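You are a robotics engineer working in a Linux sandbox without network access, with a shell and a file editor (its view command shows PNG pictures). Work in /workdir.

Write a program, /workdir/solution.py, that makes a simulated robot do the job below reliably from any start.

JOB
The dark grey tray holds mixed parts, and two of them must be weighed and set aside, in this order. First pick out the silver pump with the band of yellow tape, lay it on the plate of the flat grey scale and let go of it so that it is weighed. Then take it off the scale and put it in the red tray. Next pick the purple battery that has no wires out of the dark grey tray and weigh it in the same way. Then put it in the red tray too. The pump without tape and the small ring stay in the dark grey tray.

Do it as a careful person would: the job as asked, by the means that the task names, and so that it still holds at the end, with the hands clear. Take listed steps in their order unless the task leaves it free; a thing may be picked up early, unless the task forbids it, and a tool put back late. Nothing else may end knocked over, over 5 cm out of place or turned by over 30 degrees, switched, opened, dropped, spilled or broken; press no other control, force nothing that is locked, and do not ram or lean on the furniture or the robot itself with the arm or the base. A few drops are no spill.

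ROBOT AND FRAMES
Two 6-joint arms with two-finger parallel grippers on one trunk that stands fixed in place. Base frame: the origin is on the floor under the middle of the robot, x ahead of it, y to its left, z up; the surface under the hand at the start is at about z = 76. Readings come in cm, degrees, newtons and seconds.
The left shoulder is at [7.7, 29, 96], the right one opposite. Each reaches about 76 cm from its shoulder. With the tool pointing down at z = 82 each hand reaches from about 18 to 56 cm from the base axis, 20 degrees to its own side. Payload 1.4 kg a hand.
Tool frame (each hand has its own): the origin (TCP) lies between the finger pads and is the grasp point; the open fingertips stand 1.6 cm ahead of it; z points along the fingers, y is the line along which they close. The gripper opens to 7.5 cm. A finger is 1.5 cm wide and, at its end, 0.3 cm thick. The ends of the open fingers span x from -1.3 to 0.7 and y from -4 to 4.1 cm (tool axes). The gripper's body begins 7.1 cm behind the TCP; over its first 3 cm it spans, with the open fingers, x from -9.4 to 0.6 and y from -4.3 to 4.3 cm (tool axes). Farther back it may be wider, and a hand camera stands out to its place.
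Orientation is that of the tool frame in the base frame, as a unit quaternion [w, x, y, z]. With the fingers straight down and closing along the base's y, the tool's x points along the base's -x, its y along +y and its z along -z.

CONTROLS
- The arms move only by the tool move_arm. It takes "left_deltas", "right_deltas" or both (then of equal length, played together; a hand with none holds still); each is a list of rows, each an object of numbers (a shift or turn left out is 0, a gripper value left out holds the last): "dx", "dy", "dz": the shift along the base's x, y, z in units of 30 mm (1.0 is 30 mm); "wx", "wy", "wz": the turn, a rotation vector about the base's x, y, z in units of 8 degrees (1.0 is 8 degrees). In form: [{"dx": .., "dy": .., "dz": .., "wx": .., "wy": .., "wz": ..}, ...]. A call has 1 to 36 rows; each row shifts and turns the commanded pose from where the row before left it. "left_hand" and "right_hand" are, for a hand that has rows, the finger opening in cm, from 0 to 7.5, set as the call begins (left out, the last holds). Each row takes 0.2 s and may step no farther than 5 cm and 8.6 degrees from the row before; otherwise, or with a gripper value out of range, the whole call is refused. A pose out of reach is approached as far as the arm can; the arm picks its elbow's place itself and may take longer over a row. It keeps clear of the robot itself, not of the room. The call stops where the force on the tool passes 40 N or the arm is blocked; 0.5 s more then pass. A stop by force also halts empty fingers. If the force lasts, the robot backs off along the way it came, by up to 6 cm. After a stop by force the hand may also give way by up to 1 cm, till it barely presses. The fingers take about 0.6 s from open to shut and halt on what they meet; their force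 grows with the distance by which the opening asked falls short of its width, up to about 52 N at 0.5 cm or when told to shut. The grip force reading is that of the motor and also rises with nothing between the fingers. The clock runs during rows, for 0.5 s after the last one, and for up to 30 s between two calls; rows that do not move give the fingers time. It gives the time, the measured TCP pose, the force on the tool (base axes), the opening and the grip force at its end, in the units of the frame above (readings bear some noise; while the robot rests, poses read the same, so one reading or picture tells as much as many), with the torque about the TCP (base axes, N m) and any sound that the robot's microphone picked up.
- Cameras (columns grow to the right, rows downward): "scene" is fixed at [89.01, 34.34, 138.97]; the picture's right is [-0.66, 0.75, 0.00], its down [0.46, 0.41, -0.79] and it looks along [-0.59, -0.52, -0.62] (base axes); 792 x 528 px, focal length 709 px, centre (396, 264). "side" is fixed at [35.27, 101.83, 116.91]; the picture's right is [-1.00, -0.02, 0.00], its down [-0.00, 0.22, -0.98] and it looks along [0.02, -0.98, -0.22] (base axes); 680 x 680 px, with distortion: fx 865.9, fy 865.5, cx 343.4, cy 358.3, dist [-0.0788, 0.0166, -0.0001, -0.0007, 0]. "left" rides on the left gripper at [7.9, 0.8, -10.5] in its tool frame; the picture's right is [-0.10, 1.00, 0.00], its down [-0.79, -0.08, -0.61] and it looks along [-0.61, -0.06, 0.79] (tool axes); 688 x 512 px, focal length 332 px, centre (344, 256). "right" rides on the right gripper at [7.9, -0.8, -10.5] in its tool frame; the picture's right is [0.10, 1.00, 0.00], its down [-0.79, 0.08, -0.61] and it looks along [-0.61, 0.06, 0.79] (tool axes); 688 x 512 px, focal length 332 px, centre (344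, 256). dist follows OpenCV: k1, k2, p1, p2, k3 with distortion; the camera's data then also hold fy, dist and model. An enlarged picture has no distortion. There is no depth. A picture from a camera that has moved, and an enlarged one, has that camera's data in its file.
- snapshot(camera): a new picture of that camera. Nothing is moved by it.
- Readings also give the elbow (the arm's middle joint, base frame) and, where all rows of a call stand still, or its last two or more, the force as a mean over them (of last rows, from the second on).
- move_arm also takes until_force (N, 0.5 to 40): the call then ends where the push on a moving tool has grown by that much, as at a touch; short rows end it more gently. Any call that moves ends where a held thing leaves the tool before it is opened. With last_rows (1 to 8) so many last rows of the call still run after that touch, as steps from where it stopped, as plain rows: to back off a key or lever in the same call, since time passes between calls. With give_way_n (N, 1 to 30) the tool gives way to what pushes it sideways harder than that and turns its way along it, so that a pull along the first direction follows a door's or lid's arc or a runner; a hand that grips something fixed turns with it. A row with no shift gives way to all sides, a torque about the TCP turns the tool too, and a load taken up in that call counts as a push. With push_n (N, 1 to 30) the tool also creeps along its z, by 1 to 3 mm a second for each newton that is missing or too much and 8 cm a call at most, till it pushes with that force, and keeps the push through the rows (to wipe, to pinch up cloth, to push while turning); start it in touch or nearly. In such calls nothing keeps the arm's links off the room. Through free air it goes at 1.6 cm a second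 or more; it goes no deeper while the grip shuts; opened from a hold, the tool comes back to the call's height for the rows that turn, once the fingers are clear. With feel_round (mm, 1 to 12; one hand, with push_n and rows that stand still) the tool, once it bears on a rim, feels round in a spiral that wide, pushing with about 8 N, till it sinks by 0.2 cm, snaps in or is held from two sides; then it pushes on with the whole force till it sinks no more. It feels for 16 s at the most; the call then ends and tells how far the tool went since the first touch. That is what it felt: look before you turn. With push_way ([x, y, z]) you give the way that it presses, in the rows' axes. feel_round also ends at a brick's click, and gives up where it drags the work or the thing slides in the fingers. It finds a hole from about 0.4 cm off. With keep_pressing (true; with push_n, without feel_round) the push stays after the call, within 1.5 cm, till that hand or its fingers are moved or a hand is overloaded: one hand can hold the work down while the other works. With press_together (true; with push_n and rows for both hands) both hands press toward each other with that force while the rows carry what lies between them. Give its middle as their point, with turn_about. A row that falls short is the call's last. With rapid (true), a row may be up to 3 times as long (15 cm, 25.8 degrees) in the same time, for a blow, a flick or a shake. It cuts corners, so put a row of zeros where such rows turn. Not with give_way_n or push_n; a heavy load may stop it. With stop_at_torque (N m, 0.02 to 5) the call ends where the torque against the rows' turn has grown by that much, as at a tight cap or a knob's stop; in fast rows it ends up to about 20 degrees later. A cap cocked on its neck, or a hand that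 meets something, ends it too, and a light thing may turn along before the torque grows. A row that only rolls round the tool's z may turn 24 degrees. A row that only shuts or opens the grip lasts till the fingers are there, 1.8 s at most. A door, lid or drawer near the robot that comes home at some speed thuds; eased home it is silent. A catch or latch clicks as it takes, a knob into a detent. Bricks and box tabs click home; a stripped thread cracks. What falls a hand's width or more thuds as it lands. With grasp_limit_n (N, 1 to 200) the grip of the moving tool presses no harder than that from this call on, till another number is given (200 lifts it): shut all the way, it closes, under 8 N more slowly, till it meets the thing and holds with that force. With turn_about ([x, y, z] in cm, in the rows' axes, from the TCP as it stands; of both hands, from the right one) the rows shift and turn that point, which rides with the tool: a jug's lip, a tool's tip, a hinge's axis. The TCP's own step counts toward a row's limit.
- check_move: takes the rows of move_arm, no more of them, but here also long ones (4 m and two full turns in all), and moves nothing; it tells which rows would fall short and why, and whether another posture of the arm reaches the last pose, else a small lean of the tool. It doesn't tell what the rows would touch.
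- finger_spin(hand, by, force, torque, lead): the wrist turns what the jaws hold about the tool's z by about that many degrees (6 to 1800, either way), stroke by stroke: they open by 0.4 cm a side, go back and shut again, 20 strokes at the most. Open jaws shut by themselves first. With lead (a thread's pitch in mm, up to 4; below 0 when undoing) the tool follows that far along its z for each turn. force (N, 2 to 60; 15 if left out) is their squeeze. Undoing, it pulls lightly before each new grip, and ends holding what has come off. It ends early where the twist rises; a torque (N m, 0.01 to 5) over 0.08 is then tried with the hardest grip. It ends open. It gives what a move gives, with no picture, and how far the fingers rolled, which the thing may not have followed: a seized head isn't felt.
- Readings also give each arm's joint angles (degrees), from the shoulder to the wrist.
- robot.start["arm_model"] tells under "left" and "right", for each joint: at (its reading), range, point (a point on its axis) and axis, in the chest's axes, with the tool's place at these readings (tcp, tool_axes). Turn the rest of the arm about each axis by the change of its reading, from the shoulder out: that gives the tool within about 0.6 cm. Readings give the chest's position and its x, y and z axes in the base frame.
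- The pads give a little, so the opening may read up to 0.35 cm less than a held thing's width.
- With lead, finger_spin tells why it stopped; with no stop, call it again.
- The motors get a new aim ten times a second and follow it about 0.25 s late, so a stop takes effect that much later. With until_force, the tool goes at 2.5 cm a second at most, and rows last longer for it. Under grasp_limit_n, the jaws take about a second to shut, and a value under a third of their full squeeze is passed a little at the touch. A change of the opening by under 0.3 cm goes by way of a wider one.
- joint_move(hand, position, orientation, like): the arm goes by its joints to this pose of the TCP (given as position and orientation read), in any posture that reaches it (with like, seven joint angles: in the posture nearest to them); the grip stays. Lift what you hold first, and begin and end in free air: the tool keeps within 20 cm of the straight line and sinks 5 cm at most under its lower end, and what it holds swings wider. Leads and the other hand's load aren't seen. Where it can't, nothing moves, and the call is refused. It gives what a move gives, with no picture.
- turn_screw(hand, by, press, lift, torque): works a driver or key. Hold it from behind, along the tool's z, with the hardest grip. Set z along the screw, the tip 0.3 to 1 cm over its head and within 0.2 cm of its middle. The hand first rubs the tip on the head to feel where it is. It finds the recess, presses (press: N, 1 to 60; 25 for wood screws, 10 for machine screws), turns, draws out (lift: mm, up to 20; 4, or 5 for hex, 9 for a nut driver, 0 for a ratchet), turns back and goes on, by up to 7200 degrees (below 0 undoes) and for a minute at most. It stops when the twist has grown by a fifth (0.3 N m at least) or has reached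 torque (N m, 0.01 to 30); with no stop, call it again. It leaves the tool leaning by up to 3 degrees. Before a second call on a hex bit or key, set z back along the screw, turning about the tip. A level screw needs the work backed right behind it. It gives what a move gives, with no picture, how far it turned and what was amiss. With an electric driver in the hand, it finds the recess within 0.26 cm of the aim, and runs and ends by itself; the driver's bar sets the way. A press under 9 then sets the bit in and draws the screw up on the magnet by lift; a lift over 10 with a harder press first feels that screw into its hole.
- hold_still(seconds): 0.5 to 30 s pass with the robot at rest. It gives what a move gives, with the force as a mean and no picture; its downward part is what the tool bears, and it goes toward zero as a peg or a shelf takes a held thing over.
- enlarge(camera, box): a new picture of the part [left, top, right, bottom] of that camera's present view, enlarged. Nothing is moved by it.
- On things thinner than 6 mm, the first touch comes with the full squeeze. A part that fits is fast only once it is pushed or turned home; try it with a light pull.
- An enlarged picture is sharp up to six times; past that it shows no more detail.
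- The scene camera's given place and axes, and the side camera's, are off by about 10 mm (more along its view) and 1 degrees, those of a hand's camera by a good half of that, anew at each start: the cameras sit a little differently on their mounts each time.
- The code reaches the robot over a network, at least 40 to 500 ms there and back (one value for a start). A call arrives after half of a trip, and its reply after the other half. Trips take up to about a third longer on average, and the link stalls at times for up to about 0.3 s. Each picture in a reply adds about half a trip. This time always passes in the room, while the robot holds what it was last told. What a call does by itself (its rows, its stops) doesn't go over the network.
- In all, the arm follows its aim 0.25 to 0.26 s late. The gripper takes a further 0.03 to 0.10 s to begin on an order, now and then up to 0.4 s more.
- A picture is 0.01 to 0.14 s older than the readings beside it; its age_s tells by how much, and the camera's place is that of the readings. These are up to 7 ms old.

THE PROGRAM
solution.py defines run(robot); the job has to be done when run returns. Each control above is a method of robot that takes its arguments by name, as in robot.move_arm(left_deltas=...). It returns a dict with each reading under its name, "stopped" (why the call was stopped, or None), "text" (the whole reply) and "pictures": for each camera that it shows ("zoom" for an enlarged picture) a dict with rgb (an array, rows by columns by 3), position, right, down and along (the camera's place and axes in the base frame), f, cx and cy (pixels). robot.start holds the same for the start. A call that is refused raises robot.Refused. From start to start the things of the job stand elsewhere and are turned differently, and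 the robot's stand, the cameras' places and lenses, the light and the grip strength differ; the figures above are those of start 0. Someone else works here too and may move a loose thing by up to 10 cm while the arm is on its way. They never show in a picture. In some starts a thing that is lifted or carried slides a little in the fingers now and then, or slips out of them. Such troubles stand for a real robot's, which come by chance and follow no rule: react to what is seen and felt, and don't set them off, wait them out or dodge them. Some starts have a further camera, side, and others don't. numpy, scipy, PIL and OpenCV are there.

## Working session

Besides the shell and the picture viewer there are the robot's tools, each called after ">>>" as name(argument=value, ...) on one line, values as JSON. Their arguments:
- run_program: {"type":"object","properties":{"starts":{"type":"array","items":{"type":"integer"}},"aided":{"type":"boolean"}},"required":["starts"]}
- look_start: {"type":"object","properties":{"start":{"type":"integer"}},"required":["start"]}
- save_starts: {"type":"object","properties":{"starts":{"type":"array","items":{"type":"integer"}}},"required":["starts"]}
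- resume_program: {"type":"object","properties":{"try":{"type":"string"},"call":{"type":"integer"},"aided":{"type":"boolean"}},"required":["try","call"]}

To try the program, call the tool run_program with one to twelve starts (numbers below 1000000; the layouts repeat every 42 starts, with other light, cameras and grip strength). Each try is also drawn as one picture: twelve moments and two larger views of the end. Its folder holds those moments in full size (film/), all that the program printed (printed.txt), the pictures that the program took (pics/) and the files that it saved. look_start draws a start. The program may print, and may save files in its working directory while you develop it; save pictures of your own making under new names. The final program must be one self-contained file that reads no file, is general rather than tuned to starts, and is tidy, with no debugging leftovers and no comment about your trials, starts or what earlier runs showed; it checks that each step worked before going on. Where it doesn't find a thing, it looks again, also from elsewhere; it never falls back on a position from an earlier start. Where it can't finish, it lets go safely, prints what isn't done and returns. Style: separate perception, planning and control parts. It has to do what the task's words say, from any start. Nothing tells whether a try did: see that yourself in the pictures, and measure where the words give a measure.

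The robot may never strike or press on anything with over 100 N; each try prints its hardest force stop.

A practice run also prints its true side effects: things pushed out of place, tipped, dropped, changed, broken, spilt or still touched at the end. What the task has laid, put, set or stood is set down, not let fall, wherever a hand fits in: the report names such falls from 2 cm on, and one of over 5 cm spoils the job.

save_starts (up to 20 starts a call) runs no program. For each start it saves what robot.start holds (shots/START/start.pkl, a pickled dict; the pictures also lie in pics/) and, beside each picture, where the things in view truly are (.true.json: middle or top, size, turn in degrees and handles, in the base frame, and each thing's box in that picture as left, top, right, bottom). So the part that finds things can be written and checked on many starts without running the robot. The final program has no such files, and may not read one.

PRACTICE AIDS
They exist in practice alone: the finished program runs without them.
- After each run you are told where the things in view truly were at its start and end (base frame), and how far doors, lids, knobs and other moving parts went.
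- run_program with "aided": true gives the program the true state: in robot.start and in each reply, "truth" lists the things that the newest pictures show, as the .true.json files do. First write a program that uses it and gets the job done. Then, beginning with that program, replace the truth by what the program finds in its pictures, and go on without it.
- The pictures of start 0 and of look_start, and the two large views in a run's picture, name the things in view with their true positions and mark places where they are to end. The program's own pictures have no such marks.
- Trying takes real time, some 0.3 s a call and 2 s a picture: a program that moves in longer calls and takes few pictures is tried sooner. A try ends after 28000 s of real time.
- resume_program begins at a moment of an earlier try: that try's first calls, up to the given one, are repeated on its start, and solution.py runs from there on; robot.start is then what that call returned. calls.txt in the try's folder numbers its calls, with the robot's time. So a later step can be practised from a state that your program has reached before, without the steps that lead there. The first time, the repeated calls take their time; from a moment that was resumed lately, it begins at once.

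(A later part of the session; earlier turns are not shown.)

View /tmp/a1.png

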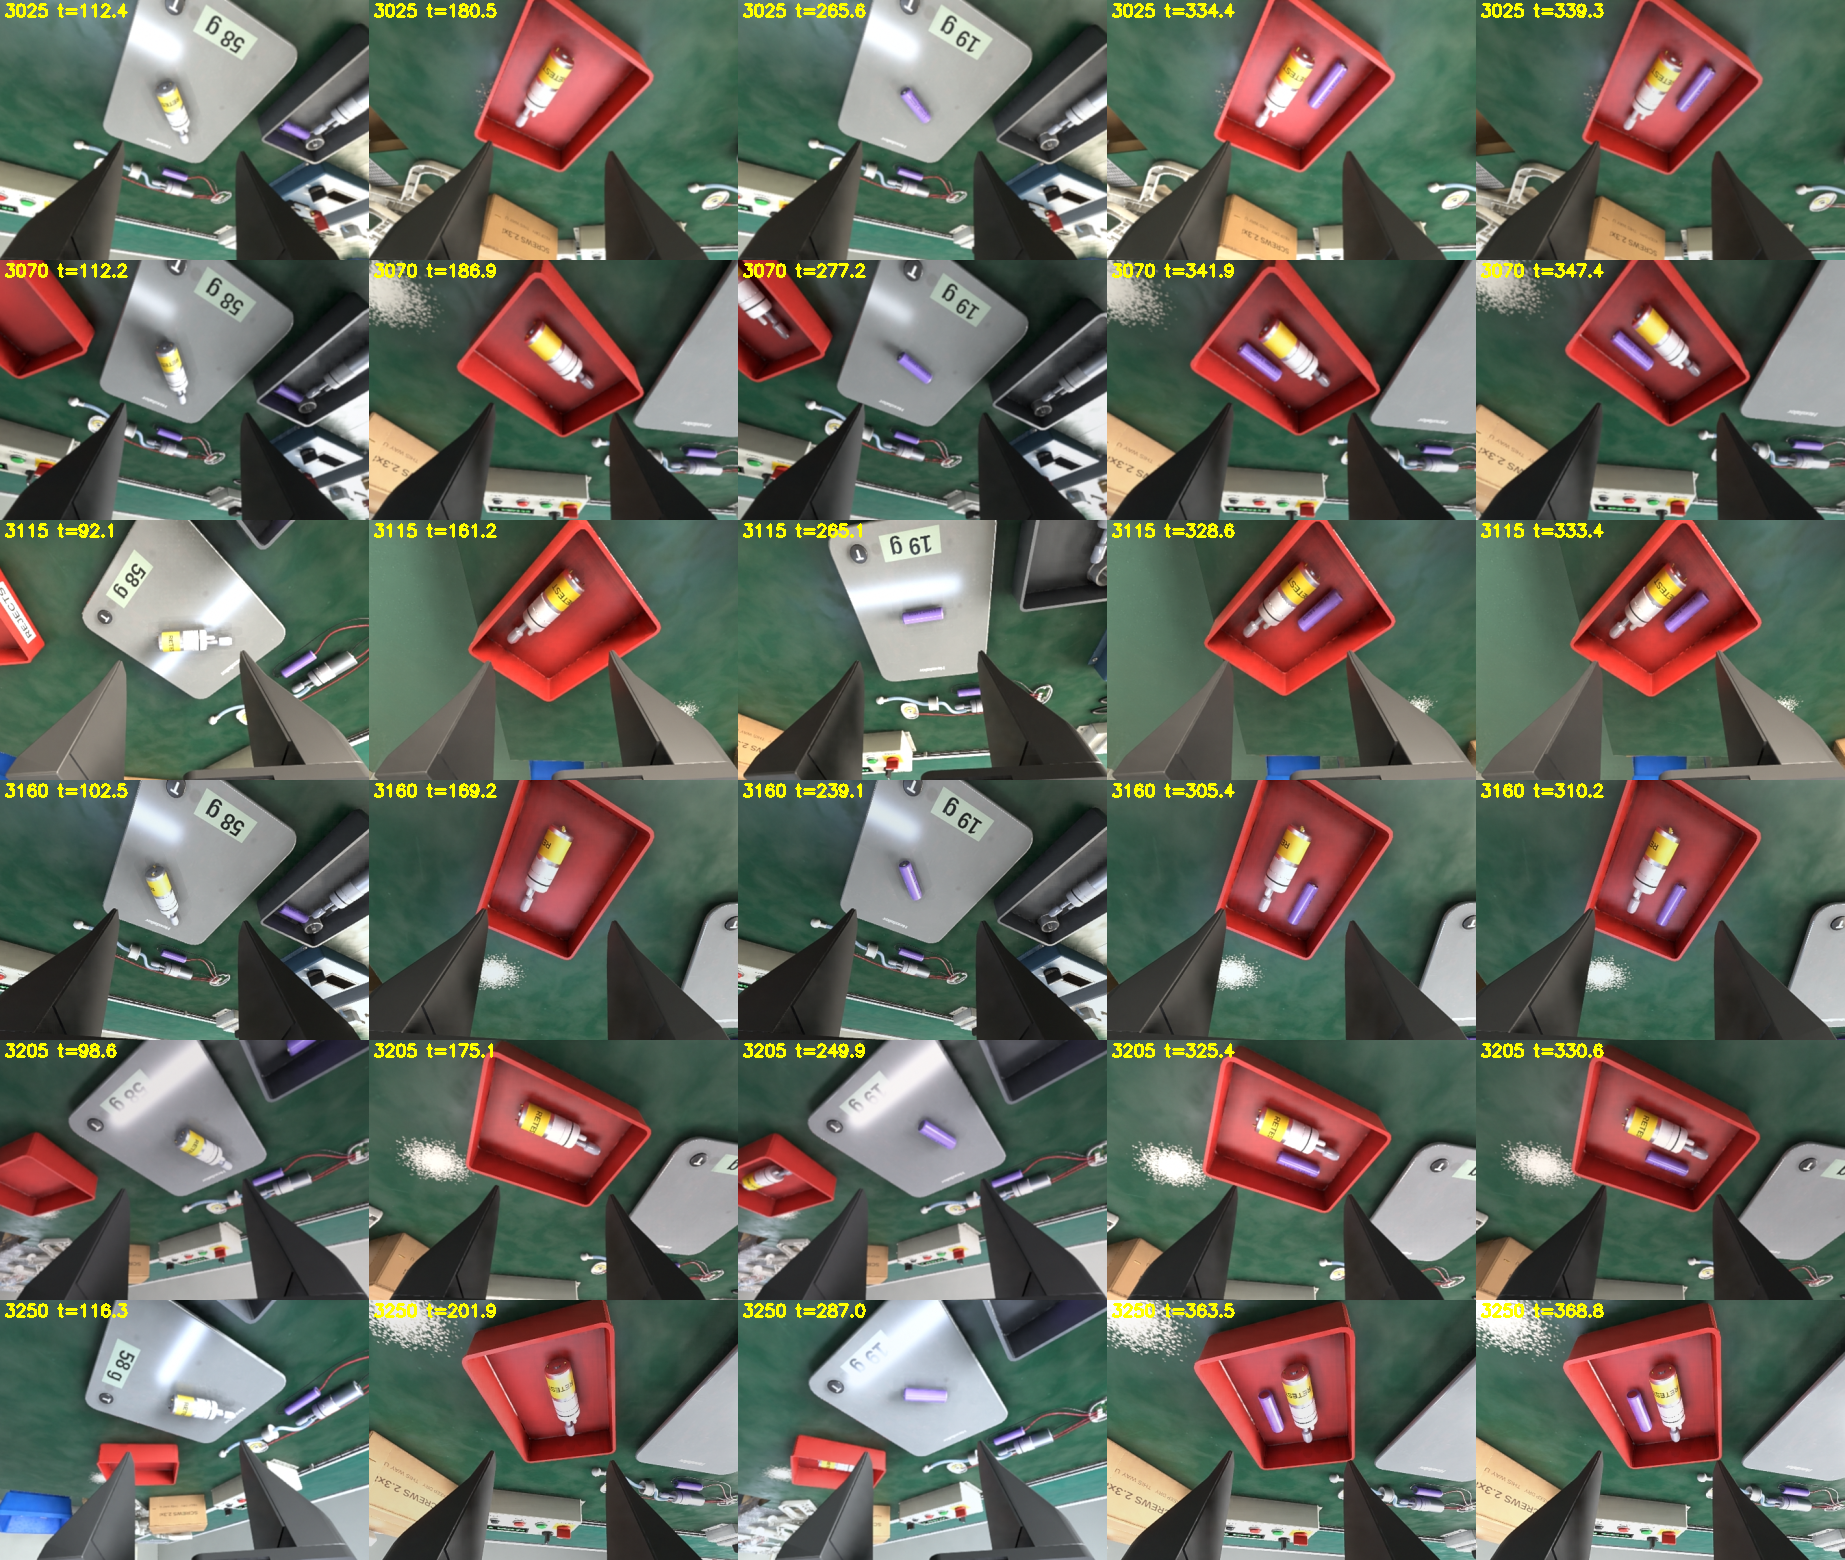

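View /tmp/a2.png

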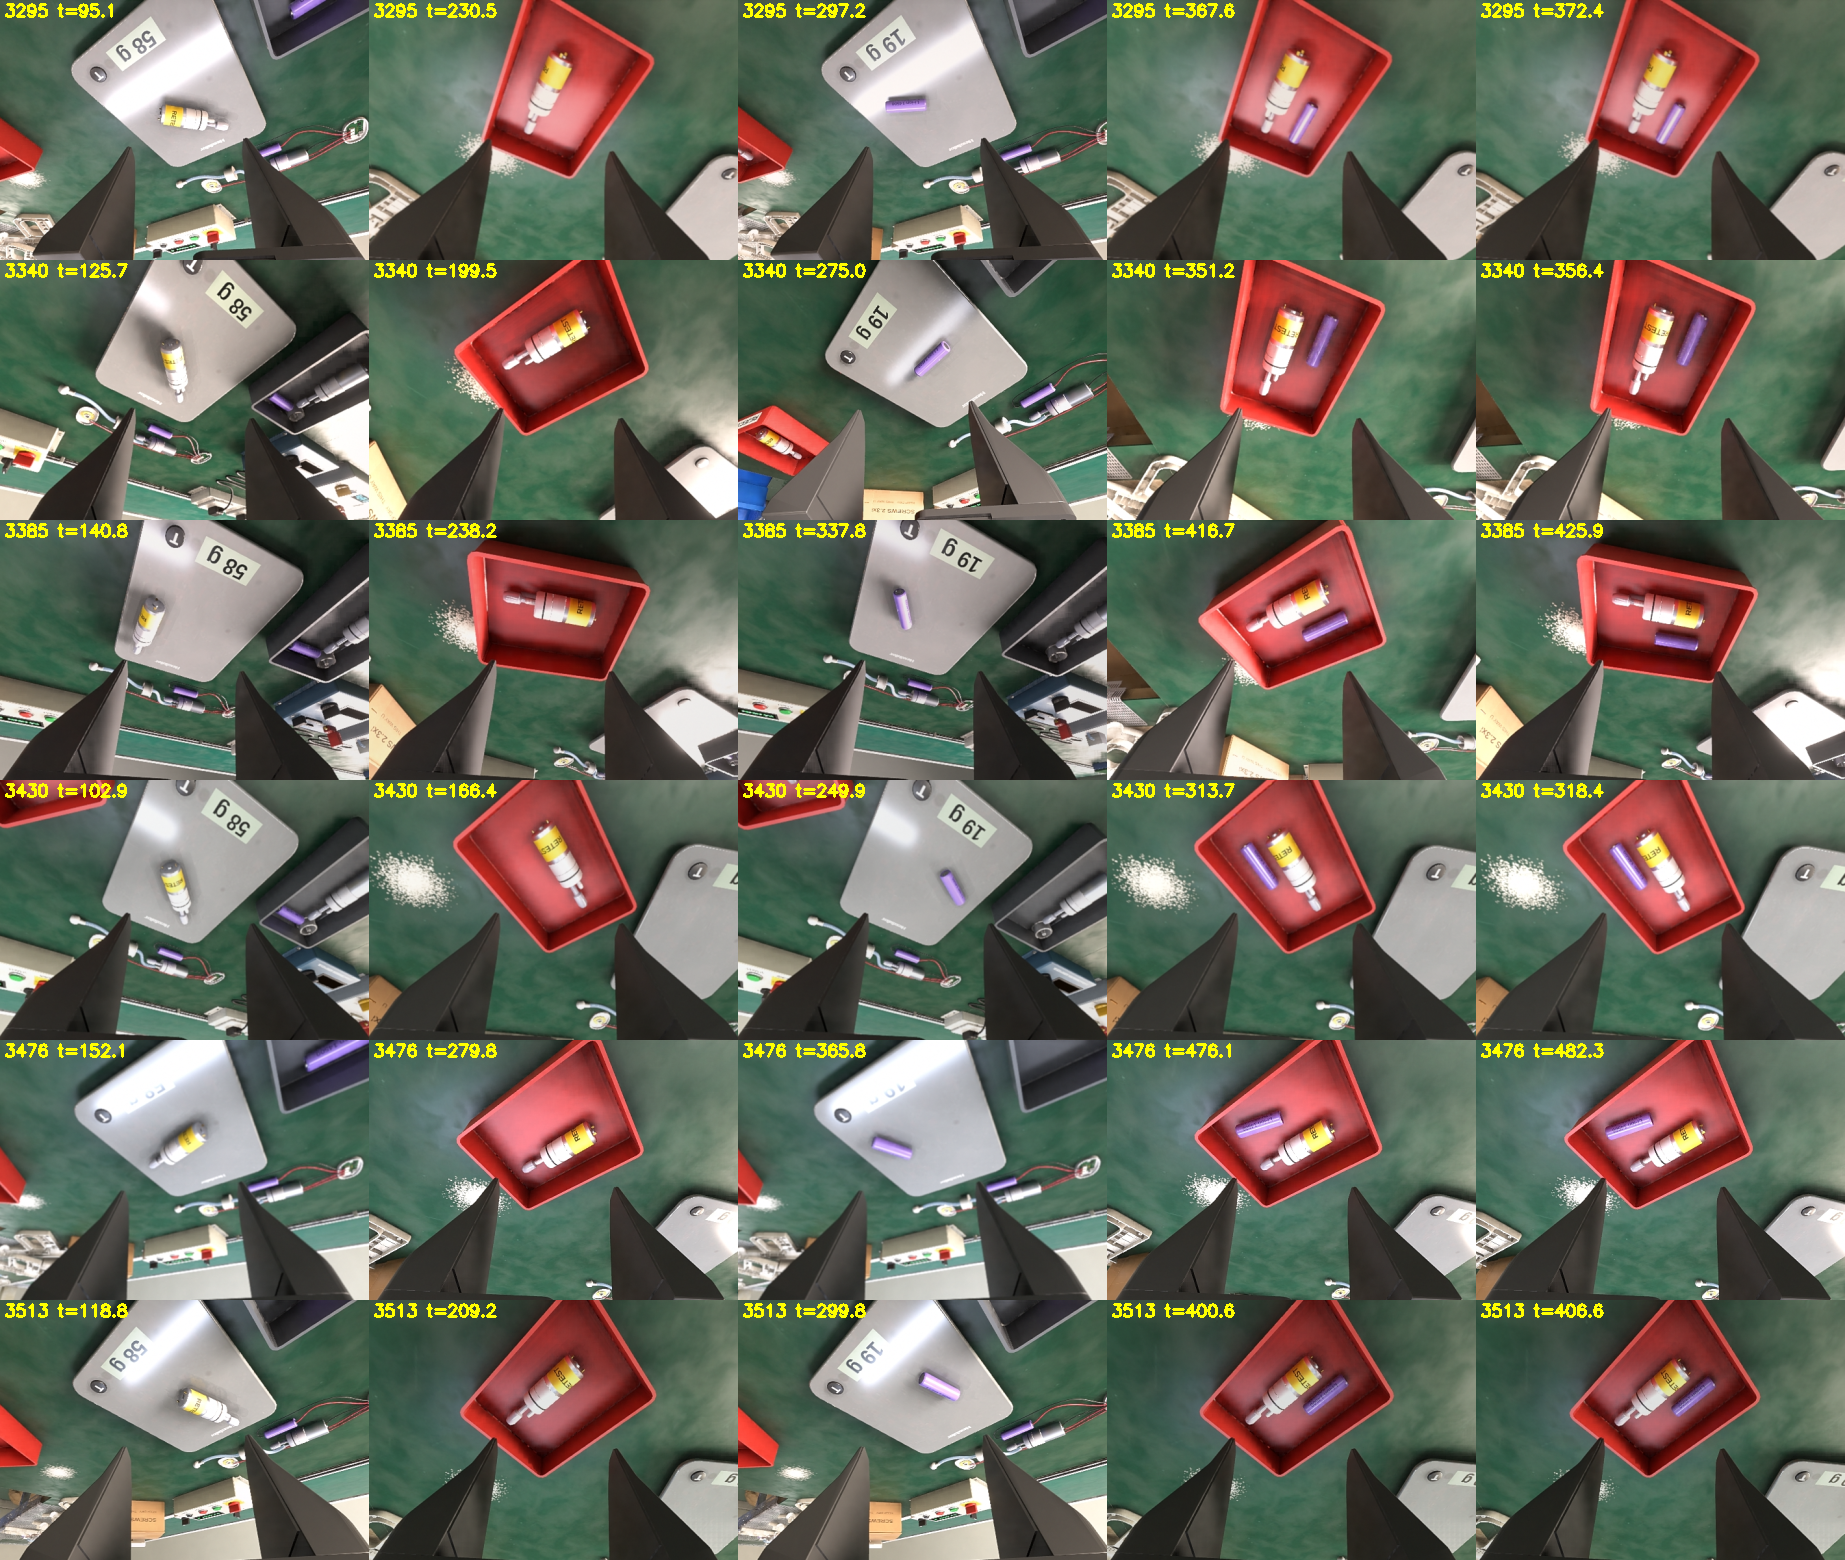

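```bash
cd /workdir; ls; cmp solution.py src_v10/solution_043.py && echo same; wc solution.py; ls src dev
```

```text
dev
pics
runs
shots
solution.py
src
src_v1
src_v10
src_v2
src_v3
src_v4
src_v5
src_v6
src_v7
src_v8
src_v9
start0
same
 1779 10652 91845 solution.py
dev:
aud.py
base0.py
bp.py
bpv.py
bt.py
build.py
bz.py
cc.py
cl.py
cm.py
common.py
dp.py
dr.py
e1.py
e2.py
e3.py
e4.py
e5.py
e6.py
e7.py
ed.py
ex1.py
ex2.py
fing.log
fing.py
fr.py
fx.py
fx2.py
fx3.py
fx4.py
fx5.py
fx6.py
gp.py
jm.py
jm2.py
mkres.py
ns.py
nz.py
ov.py
p0.py
p1.py
pb.py
rel.py
rl.py
rl2.py
rl3.py
rl4.py
rl5.py
rl6.py
rp.py
sb.py
seg.sh
seq.py
seq2.py
sk.py
sl.py
sol.py
sol_old.py
sv.py
t1.py
t2.py
t3.py
t4.py
t5.py
t6.py
t7.py
t8.py
tl.sh
tt.py
un.py
wg.py
x.py
yt.py
yt2.py
yt3.py
zv.py

src:
10_geometry.py
20_shapes.py
30_perception.py
40_planning.py
50_control.py
devlog.py
droptest.py
rolltest.py
turntest.py
```

```bash
cd /workdir; sed -n 1,420p solution.py
```

```text
"""Weighs the taped pump and then the bare battery, and sets each aside in the red tray.

Perception fits known shapes to the edges and colours in the hand cameras' pictures. Each fit also tells
how far the hand truly is from where its motors say. Planning chooses the hand, the grasp and the spot to
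lay the part on, by reach and clearance. Control moves in short, checked steps and starts a step anew
when a part has been moved or has slipped. If the pump without tape has rolled meanwhile, it is turned
back to how it lay. Lengths are in cm and angles in degrees.
"""
from collections import namedtuple
from contextlib import suppress
from functools import cached_property

import cv2
import numpy as np
from numpy.linalg import inv, norm
from scipy.spatial import cKDTree
from scipy.spatial.transform import Rotation

# ======================================================================================================
# Geometry
# ======================================================================================================

UP = np.array([0.0, 0.0, 1.0])


def turn(vector):
    """Rotation matrix (or a stack of them) for a rotation vector."""
    vector = np.asarray(vector, float)
    return Rotation.from_rotvec(vector.reshape(-1, 3), degrees=True).as_matrix().reshape(vector.shape + (3,))


def turn_vector(matrix):
    return Rotation.from_matrix(matrix.reshape(-1, 3, 3)).as_rotvec(degrees=True).reshape(matrix.shape[:-1])


def unit(vector):
    return vector / np.maximum(norm(vector, axis=-1, keepdims=True), 1e-9)


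def ramp(value, low, high):
    return np.clip((value - low) / (high - low), 0, 1)


def grid(*axes):
    """All combinations of the given values, one to a row."""
    return np.stack(np.meshgrid(*axes, indexing='ij'), -1).reshape(-1, len(axes)).astype(float)


def pose(rotation=np.eye(3), position=(0, 0, 0)):
    """Homogeneous transform (or a stack of them)."""
    rotation, position = np.asarray(rotation, float), np.asarray(position, float)
    result = np.zeros(np.broadcast_shapes(rotation.shape[:-2], position.shape[:-1]) + (4, 4))
    result[..., :3, :3], result[..., :3, 3], result[..., 3, 3] = rotation, position, 1
    return result


def spin(axis, angle):
    """Transform that turns about axis 0, 1 or 2."""
    return pose(turn(np.multiply.outer(angle, np.eye(3)[axis])))


def flat_pose(x, y, z, yaw):
    return pose(position=np.stack(np.broadcast_arrays(x, y, z), -1)) @ spin(2, yaw)


def levelled(transform, z):
    """The pose at height z with the same heading, but neither pitch nor roll."""
    return flat_pose(*transform[:2, 3], z, np.degrees(np.arctan2(transform[1, 0], transform[0, 0])))


def shifted(transform, shift):
    return pose(position=shift) @ transform


def corrected(transform, error):
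    """The transform shifted by error[:3] and turned about its own origin by error[3:], in base axes."""
    return pose(turn(error[..., 3:]) @ transform[..., :3, :3], transform[..., :3, 3] + error[..., :3])


def difference(target, start):
    """The shift and the turn that take one pose to another, as `corrected` uses them."""
    rotation = target[..., :3, :3] @ np.swapaxes(start[..., :3, :3], -1, -2)
    return np.concatenate([target[..., :3, 3] - start[..., :3, 3], turn_vector(rotation)], -1)


def apart(one, other):
    """Distance and angle between two poses."""
    change = difference(one, other)
    return norm(change[:3]), norm(change[3:])


def apply(transform, points):
    return points @ np.swapaxes(transform[..., :3, :3], -1, -2) + transform[..., None, :3, 3]


def trace(corners, step):
    """An outline: evenly spaced points along a polyline, each followed by its direction."""
    corners = np.asarray(corners, float)
    run = np.r_[0, np.cumsum(norm(np.diff(corners, axis=0), axis=1))]
    count = max(2, int(run[-1] / step))
    at = (np.arange(count) + 0.5) * run[-1] / count
    piece = np.searchsorted(run, at) - 1
    along = unit(corners[piece + 1] - corners[piece])
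    return np.c_[corners[piece] + along * (at - run[piece])[:, None], along]


def rounded_box(half, radius, z, step=0.5, grow=0.0):
    """Counterclockwise outline of a level rectangle with round corners."""
    corners = [[sx * (half[0] - radius) + (radius + grow) * np.cos(angle),
                sy * (half[1] - radius) + (radius + grow) * np.sin(angle), z]
               for k, (sx, sy) in enumerate([(1, 1), (-1, 1), (-1, -1), (1, -1)])
               for angle in np.radians(90 * k + np.linspace(0, 90, 7))]
    return trace(corners + corners[:1], step)


def facing(outline, eye):
    """How squarely the wall under each point of a counterclockwise outline faces the eye."""
    return (unit(eye - outline[:, :3]) * np.cross(outline[:, 3:], UP)).sum(1)


def signed_distance(*beyond):
    """Signed distance to a solid, from how far a point lies beyond its faces in square directions."""
    beyond = np.stack(np.broadcast_arrays(*beyond))
    return np.sqrt((np.maximum(beyond, 0) ** 2).sum(0)) + np.minimum(beyond.max(0), 0)


# ======================================================================================================
# Shapes of the things and of the gripper
# ======================================================================================================

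BENCH_Z = 76.0
FINGERTIP = 1.6
CAMERA_IN_TOOL = np.array([[7.9, 0.0, -10.5]])
CAMERA_RADIUS = 2.0
WIDE_OPEN = 7.5
EMPTY_WIDTH = 0.35
NOZZLE_RADIUS = 0.5
# Sections of a finger: z, the x of its back and front edges, and its thickness (tool frame).
FINGER = np.array([(1.6, -0.8, 0.6, 0.3), (-1.2, -3.0, 0.65, 0.72), (-4.9, -6.0, 0.65, 2.35)])


class Bench:
    """The work surface. Like the trays and the scale, it can hold a part."""
    name, floor, height = 'bench', 0.0, 0.0
    place = pose(position=[0, 0, BENCH_Z])


class Tray:
    """An open box. Its frame lies in the middle of its foot, with x along its length.

    To tell it from things of a like size, a share (`purity`) of the points of its `face` must show its `finish`.
    """
    half, radius, wall, height, floor = np.array([7.5, 5.75]), 0.8, 0.3, 4.0, 0.3
    face = grid(np.linspace(-6, 6, 5), np.linspace(-4.4, 4.4, 4), [height])
    viewing_distance = 24.0

    def __init__(self, name, colour):
        self.name, self.colour, self.finish, self.place = name, colour, colour, None
        self.body, self.ground = ('red', 'not red') if colour == 'red' else ('not green', 'green')
        self.purity = 0.6 if colour == 'red' else 0.7

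    def ring(self, grow, z=height, step=0.5):
        return rounded_box(self.half, self.radius, z, step, grow)

    def outline(self, eye):
        foot = self.ring(0, 0, 0.8)
        return np.vstack([self.ring(0), self.ring(-self.wall), foot[facing(foot, eye) > 0.12]])

    def probes(self, eye):
        """Points on both sides of the silhouette, with the colours they should have."""
        outside = self.ring(0.17, step=0.8)
        return [(self.ring(-0.15, step=0.8)[:, :3], self.body), (outside[facing(outside, eye) < 0, :3], self.ground)]

    def signature(self, eye):
        """Points well inside and well outside, with the colours they should have."""
        outside = self.ring(1.2, step=2.5)
        return [(self.face, self.colour), (outside[facing(outside, eye) < 0, :3], self.ground)]

    def distance(self, points, from_inside):
        beyond = np.abs(points[..., :2]) - self.half
        if from_inside:
            return signed_distance(-beyond.max(-1) - self.wall, points[..., 2] - self.height)
        return signed_distance(beyond[..., 0], beyond[..., 1], points[..., 2] - self.height)

    def bears(self, part):
        """Whether the part lies inside, below the rim."""
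        axis = apply(part.local, part.axis_points())
        return (np.abs(axis[:, :2]) < self.half).all() and axis[:, 2].max() < self.height


class Scale:
    """A flat plate. Its frame lies in the middle of its foot, with x pointing away from the display."""
    name, half, radius, height, floor = 'scale', np.array([10.98, 8.47]), 1.8, 1.8, 1.8
    plate_middle, plate_half = np.array([1.8, 0.0]), np.array([7.0, 7.3])
    button = np.array([-8.6, -5.5, 2.0])
    face = grid(np.linspace(-9, 9, 10), np.linspace(-6.5, 6.5, 8), [height])
    viewing_distance = 30.0

    def __init__(self):
        self.finish, self.purity, self.place = 'plain', 0.53, None

    def ring(self, grow, step=0.5):
        return rounded_box(self.half, self.radius, self.height - 0.1, step, grow)

    def outline(self, eye):
        return self.ring(0)

    def probes(self, eye):
        return [(self.ring(-0.25, 1)[:, :3], 'not green'), (self.ring(0.25, 1)[:, :3], 'not pale')]

    def signature(self, eye):
        return [(grid(np.linspace(-9, 9, 5), np.linspace(-7, 7, 4), [self.height]), 'pale'),
                (self.ring(1.5, 3)[:, :3], 'not pale')]

    def distance(self, points, from_inside):
        beyond = np.abs(points[..., :2]) - self.half
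        return signed_distance(beyond[..., 0], beyond[..., 1], points[..., 2] - self.height)

    def bears(self, part):
        """Whether the part lies wholly on the plate."""
        return (np.abs(apply(part.local, part.axis_points())[:, :2] - self.plate_middle) < self.plate_half - 0.5).all()


class Part:
    """A cylinder with a coloured stretch, and perhaps a nozzle. Its frame lies in the cylinder's middle,
    with x along its axis. Its place is kept relative to whatever it lies in or on."""
    purity = 0.65

    def __init__(self, name, colour, radius, half, bevel, coloured, seams=(), nozzle=0.0):
        self.name, self.colour, self.radius, self.half, self.bevel = name, colour, radius, half, bevel
        self.coloured, self.seams, self.nozzle = coloured, seams, nozzle
        self.holder = self.local = None

    @property
    def place(self):
        return self.holder.place @ self.local

    @property
    def most_lean(self):
        """How far open fingers on both sides of it can lean before the lower one meets the floor."""
        return np.degrees(np.arcsin((self.radius - 0.15) / (self.radius + 0.87)))

    def skin(self, xs, angles, grow=0.0):
        """Surface points; angle 0 is the side towards z."""
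        x, angle = grid(xs, np.radians(angles)).T
        return np.c_[x, (self.radius + grow) * np.sin(angle), (self.radius + grow) * np.cos(angle)]

    def outline(self, eye):
        """The edges that an eye on the z side sees."""
        edges = [trace(self.skin([0.15 - self.half, self.half - 0.15], [angle]), 0.2) for angle in (-82, 82)]
        edges += [trace(self.skin([x], np.linspace(-60, 60, 9), -0.02), 0.25) for x in self.seams]
        for end in (-1, 1):
            if end * eye[0] - self.half > 0.3 * eye[2] and not (end > 0 and self.nozzle):
                edges.append(trace(self.skin([end * self.half], np.linspace(0, 360, 25), -self.bevel), 0.2))
            else:
                rim = self.skin([end * (self.half - self.bevel / 2)], np.linspace(-60, 60, 9), -0.05)
                edges.append(trace(rim, 0.15))
        return np.vstack(edges)

    def probes(self):
        """Points that should have the part's colour, and points round them that should not."""
        low, high = self.coloured
        stretch = np.linspace(low + 0.2, high - 0.2, 7)
        around = [self.skin(stretch, [-85, 85], 0.2), self.skin([high + 0.3, high + 0.7], [-40, 0, 40])]
        if low > -self.half:
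            around.append(self.skin([low - 0.3], [-40, 0, 40]))
        on = self.skin(stretch, [-62, -42, -18, 18, 42, 62])
        return [(on, 'faintly ' + self.colour), (np.vstack(around), 'not ' + self.colour)]

    def lumps(self):
        """Convex pieces that cover the part, as corner points."""
        ring = np.arange(0, 360, 45)
        pieces = [self.skin([-self.half - 0.1, self.half + 0.1], ring, 0.05)]
        return pieces + ([self.skin([self.half, self.half + self.nozzle], ring, -0.25)] if self.nozzle else [])

    def axis_points(self):
        return grid(np.linspace(0.5 * self.radius - self.half, self.half + self.nozzle - self.radius, 6), [0], [0])

    def grip_half(self, hold):
        """Half the width between fingers that hold the part across its middle, or by its ends."""
        return np.where(np.abs(hold[..., 0, 1]) > 0.7, self.half, self.radius)

    def distance(self, points):
        along = np.maximum(-self.half - points[..., 0], points[..., 0] - self.half - self.nozzle)
        return signed_distance(along, norm(points[..., 1:], axis=-1) - self.radius)


class BarePump(Part):
    """The pump without tape. It stands out only by its brightness; its terminals and spouts show its roll."""
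    purity = 0.55
    terminals = grid([-3.32, -3.2, -3.08], [-0.82, 0.82], [-0.06, 0.06])
    # Pieces of the spouts: the y and z of the axis, the radius and the stretch along x.
    spouts = [(-0.355, 0.03, 0.53, (4.8, 5.5)), (-0.355, 0.03, 0.28, (3.5, 4.2)), (0.445, 0.35, 0.245, (3.3, 3.9))]
    # The angle between the flats of the casing, on which it lies still.
    flat = 30.0

    def __init__(self):
        super().__init__('bare pump', 'silver', 1.2, 3.04, 0.12, (-3.04, 3.04), (0.1, 2.16), 2.96)

    def probes(self):
        stretch = np.linspace(0.2 - self.half, self.half - 0.2, 7)
        return [(self.skin(stretch, [-42, -18, 18, 42]), 'silver'), (grid([4.8, 5.1, 5.4], [0], [0]), 'silver'),
                (self.skin(stretch, [-85, 85], 0.2), 'not silver')]


def finger_outline(opening):
    """The fingers' edges as the hand's camera sees them."""
    edges = [([(0.6, 0.25, 1.5), (0.64, 0.71, -1.22), (0.65, 1.54, -3.2)], 0.2),
             ([(0.57, 0.08, 1.55), (0.57, 0.24, 1.55)], 0.03),
             ([(0.45, 0.02, 1.6), (-0.55, 0.02, 1.6)], 0.15),
             ([(-1.56, 0.09, 1.0), (-3.99, 0.09, -2.8)], 0.25)]
    return np.vstack([trace((np.array(corners) + [0, opening / 2, 0]) * [1, side, 1], step)
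                      for corners, step in edges for side in (1, -1)])


def gripper_lumps(opening):
    """Convex pieces that cover the gripper, as corner points in the tool frame."""
    sections = [grid([back, front], [0, thick], [z]) for z, back, front, thick in FINGER]
    pieces = [np.vstack(sections[:2]), np.vstack(sections[1:]), grid([0.7, -9.4], [0, 2.6], [-4.9, -7.1])]
    half = max(4.4, opening / 2 + 2.6)
    return ([(piece + [0, opening / 2, 0]) * [1, side, 1] for piece in pieces for side in (1, -1)]
            + [grid([0.7, -9.4], [-half, half], [-5.6, -9])])


def finger_skin(side):
    """Points on the outer face of a finger whose inner face lies at y = 0."""
    points = []
    for z in (1.6, 0.8, 0, -0.8, -1.6, -2.2, -2.9, -3.8, -4.9):
        back, front, thick = [np.interp(-z, -FINGER[:, 0], FINGER[:, k]) for k in (1, 2, 3)]
        points += [(x, side * thick, z) for x in np.linspace(back, front, 4)]
    return np.array(points + [(-9.4, side * 2.4, -4.9)])


# ======================================================================================================
# Perception
# ======================================================================================================

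View = namedtuple('View', 'picture placing outline probes')
Fit = namedtuple('Fit', 'change support tint shown score')
Sighting = namedtuple('Sighting', 'holder local point score')
HAND_SHARE = np.array([0, 0, 1, 1, 1, 0])
ROLLS = np.arange(-180, 180, 3.0)
ZOOM = 2.7


class Picture:
    """A hand camera's picture, with its edges and colours."""
    DIRECTIONS = 12

    def __init__(self, shot):
        self.smooth = cv2.GaussianBlur(shot['rgb'].astype(np.float32), (0, 0), 0.8)
        self.height, self.width = self.smooth.shape[:2]
        self.focal, self.centre = shot['f'], np.array([shot['cx'], shot['cy']]) - 0.5
        self.reported = pose(np.column_stack([shot['right'], shot['down'], shot['along']]), shot['position'])
        self.hidden = np.zeros((self.height, self.width), bool)
        level = 16 * np.sqrt(self.smooth + 8)
        self.gx = cv2.Sobel(level, cv2.CV_32F, 1, 0, scale=1 / 8)
        self.gy = cv2.Sobel(level, cv2.CV_32F, 0, 1, scale=1 / 8)
        xx, yy, xy = (self.gx ** 2).mean(2), (self.gy ** 2).mean(2), (self.gx * self.gy).mean(2)
        self.contrast, self.angle = np.sqrt(xx + yy), np.arctan2(2 * xy, xx - yy) / 2
        self.faint = max(1.5, 2 * float(np.median(self.contrast)))
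        dx, dy = [(16 * self.contrast * part(self.angle)).astype(np.int16) for part in (np.cos, np.sin)]
        self.edges = cv2.Canny(dx, dy, 16 * self.faint, 32 * self.faint, L2gradient=True) > 0

    def masked(self, hidden):
        """The same picture with more pixels left out."""
        other = object.__new__(Picture)
        other.__dict__ = {**self.__dict__, 'hidden': self.hidden | hidden}
        other.__dict__.pop('edge_distance', None)
        return other

    @cached_property
    def edge_distance(self):
        """For each direction, the distance from every pixel to the nearest edge of that direction."""
        maps = np.empty((self.DIRECTIONS, self.height, self.width), np.float32)
        rows, columns = np.nonzero(self.edges & ~self.hidden)
        for k in range(self.DIRECTIONS):
            alike = np.cos(2 * (self.angle[rows, columns] - k * np.pi / self.DIRECTIONS)) > np.cos(np.radians(32))
            blank = np.ones((self.height, self.width), np.uint8)
            blank[rows[alike], columns[alike]] = 0
            maps[k] = np.minimum(cv2.distanceTransform(blank, cv2.DIST_L2, 3), 999)
        return maps

    @cached_property
    def colours(self):
        """For each colour that matters, how surely each pixel has it (0 to 1)."""
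        r, g, b = cv2.split(self.smooth)
        total = r + g + b + 30
        green = ramp((g - r) / total, 0.02, 0.08) * ramp((g - b) / total, -0.06, -0.02)
        grey = (1 - green) * (1 - ramp((np.maximum(r, b) - np.minimum(r, b)) / total, 0.1, 0.16))
        maps = {'green': green, 'grey': grey, 'pale': grey * ramp(total / 3, 70, 110),
                'red': ramp((r - np.maximum(g, b)) / total, 0.1, 0.18)}
        smooth = np.uint8(~self.edges | (self.contrast < 3 * self.faint))
        maps['plain'] = maps['pale'] * ramp(cv2.distanceTransform(smooth, cv2.DIST_L2, 3), 3, 9)
        yellow = (np.minimum(r, g) - b) / (r + 30) * ((g > 0.62 * r) & (r > 0.88 * g))
        maps['yellow'], maps['faintly yellow'] = ramp(yellow, 0.2, 0.36), ramp(yellow, 0.06, 0.26)
        maps['faintly purple'] = ramp((b - g) / (b + 30), 0.07, 0.15) * ((r > g) & (b > 0.85 * r))
        # The battery casts a weak glow of its colour on shaded walls, so only the strongest purple around counts.
        strength = maps['faintly purple'] * (b - g)
        strongest = cv2.dilate(strength, np.ones((121, 121), np.uint8))
        maps['purple'] = maps['faintly purple'] * ramp(strength / (strongest + 1), 0.25, 0.45)
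        maps['silver'] = ramp(total / cv2.blur(total, (121, 121)), 1.0, 1.25)
        return maps | {'not ' + name: 1 - image for name, image in maps.items()}

    def pixels(self, points):
        """Pixel places of points given in the camera's frame."""
        return self.centre + self.focal * points[..., :2] / np.maximum(points[..., 2:], 0.5)

    def on_level(self, camera, pixels, z):
        """The points at height z that these pixels show."""
        rays = np.c_[(pixels - self.centre) / self.focal, np.ones(len(pixels))] @ camera[:3, :3].T
        return camera[:3, 3] + rays * (z - camera[2, 3]) / np.minimum(rays[:, 2:], -1e-3)

    def index(self, pixels):
        """Row, column and visibility of pixel places."""
        column = np.clip(pixels[..., 0] + 0.5, 0, self.width - 1).astype(int)
        row = np.clip(pixels[..., 1] + 0.5, 0, self.height - 1).astype(int)
        inside = (column > 1) & (column < self.width - 2) & (row > 1) & (row < self.height - 2)
        return row, column, inside & ~self.hidden[row, column]
```

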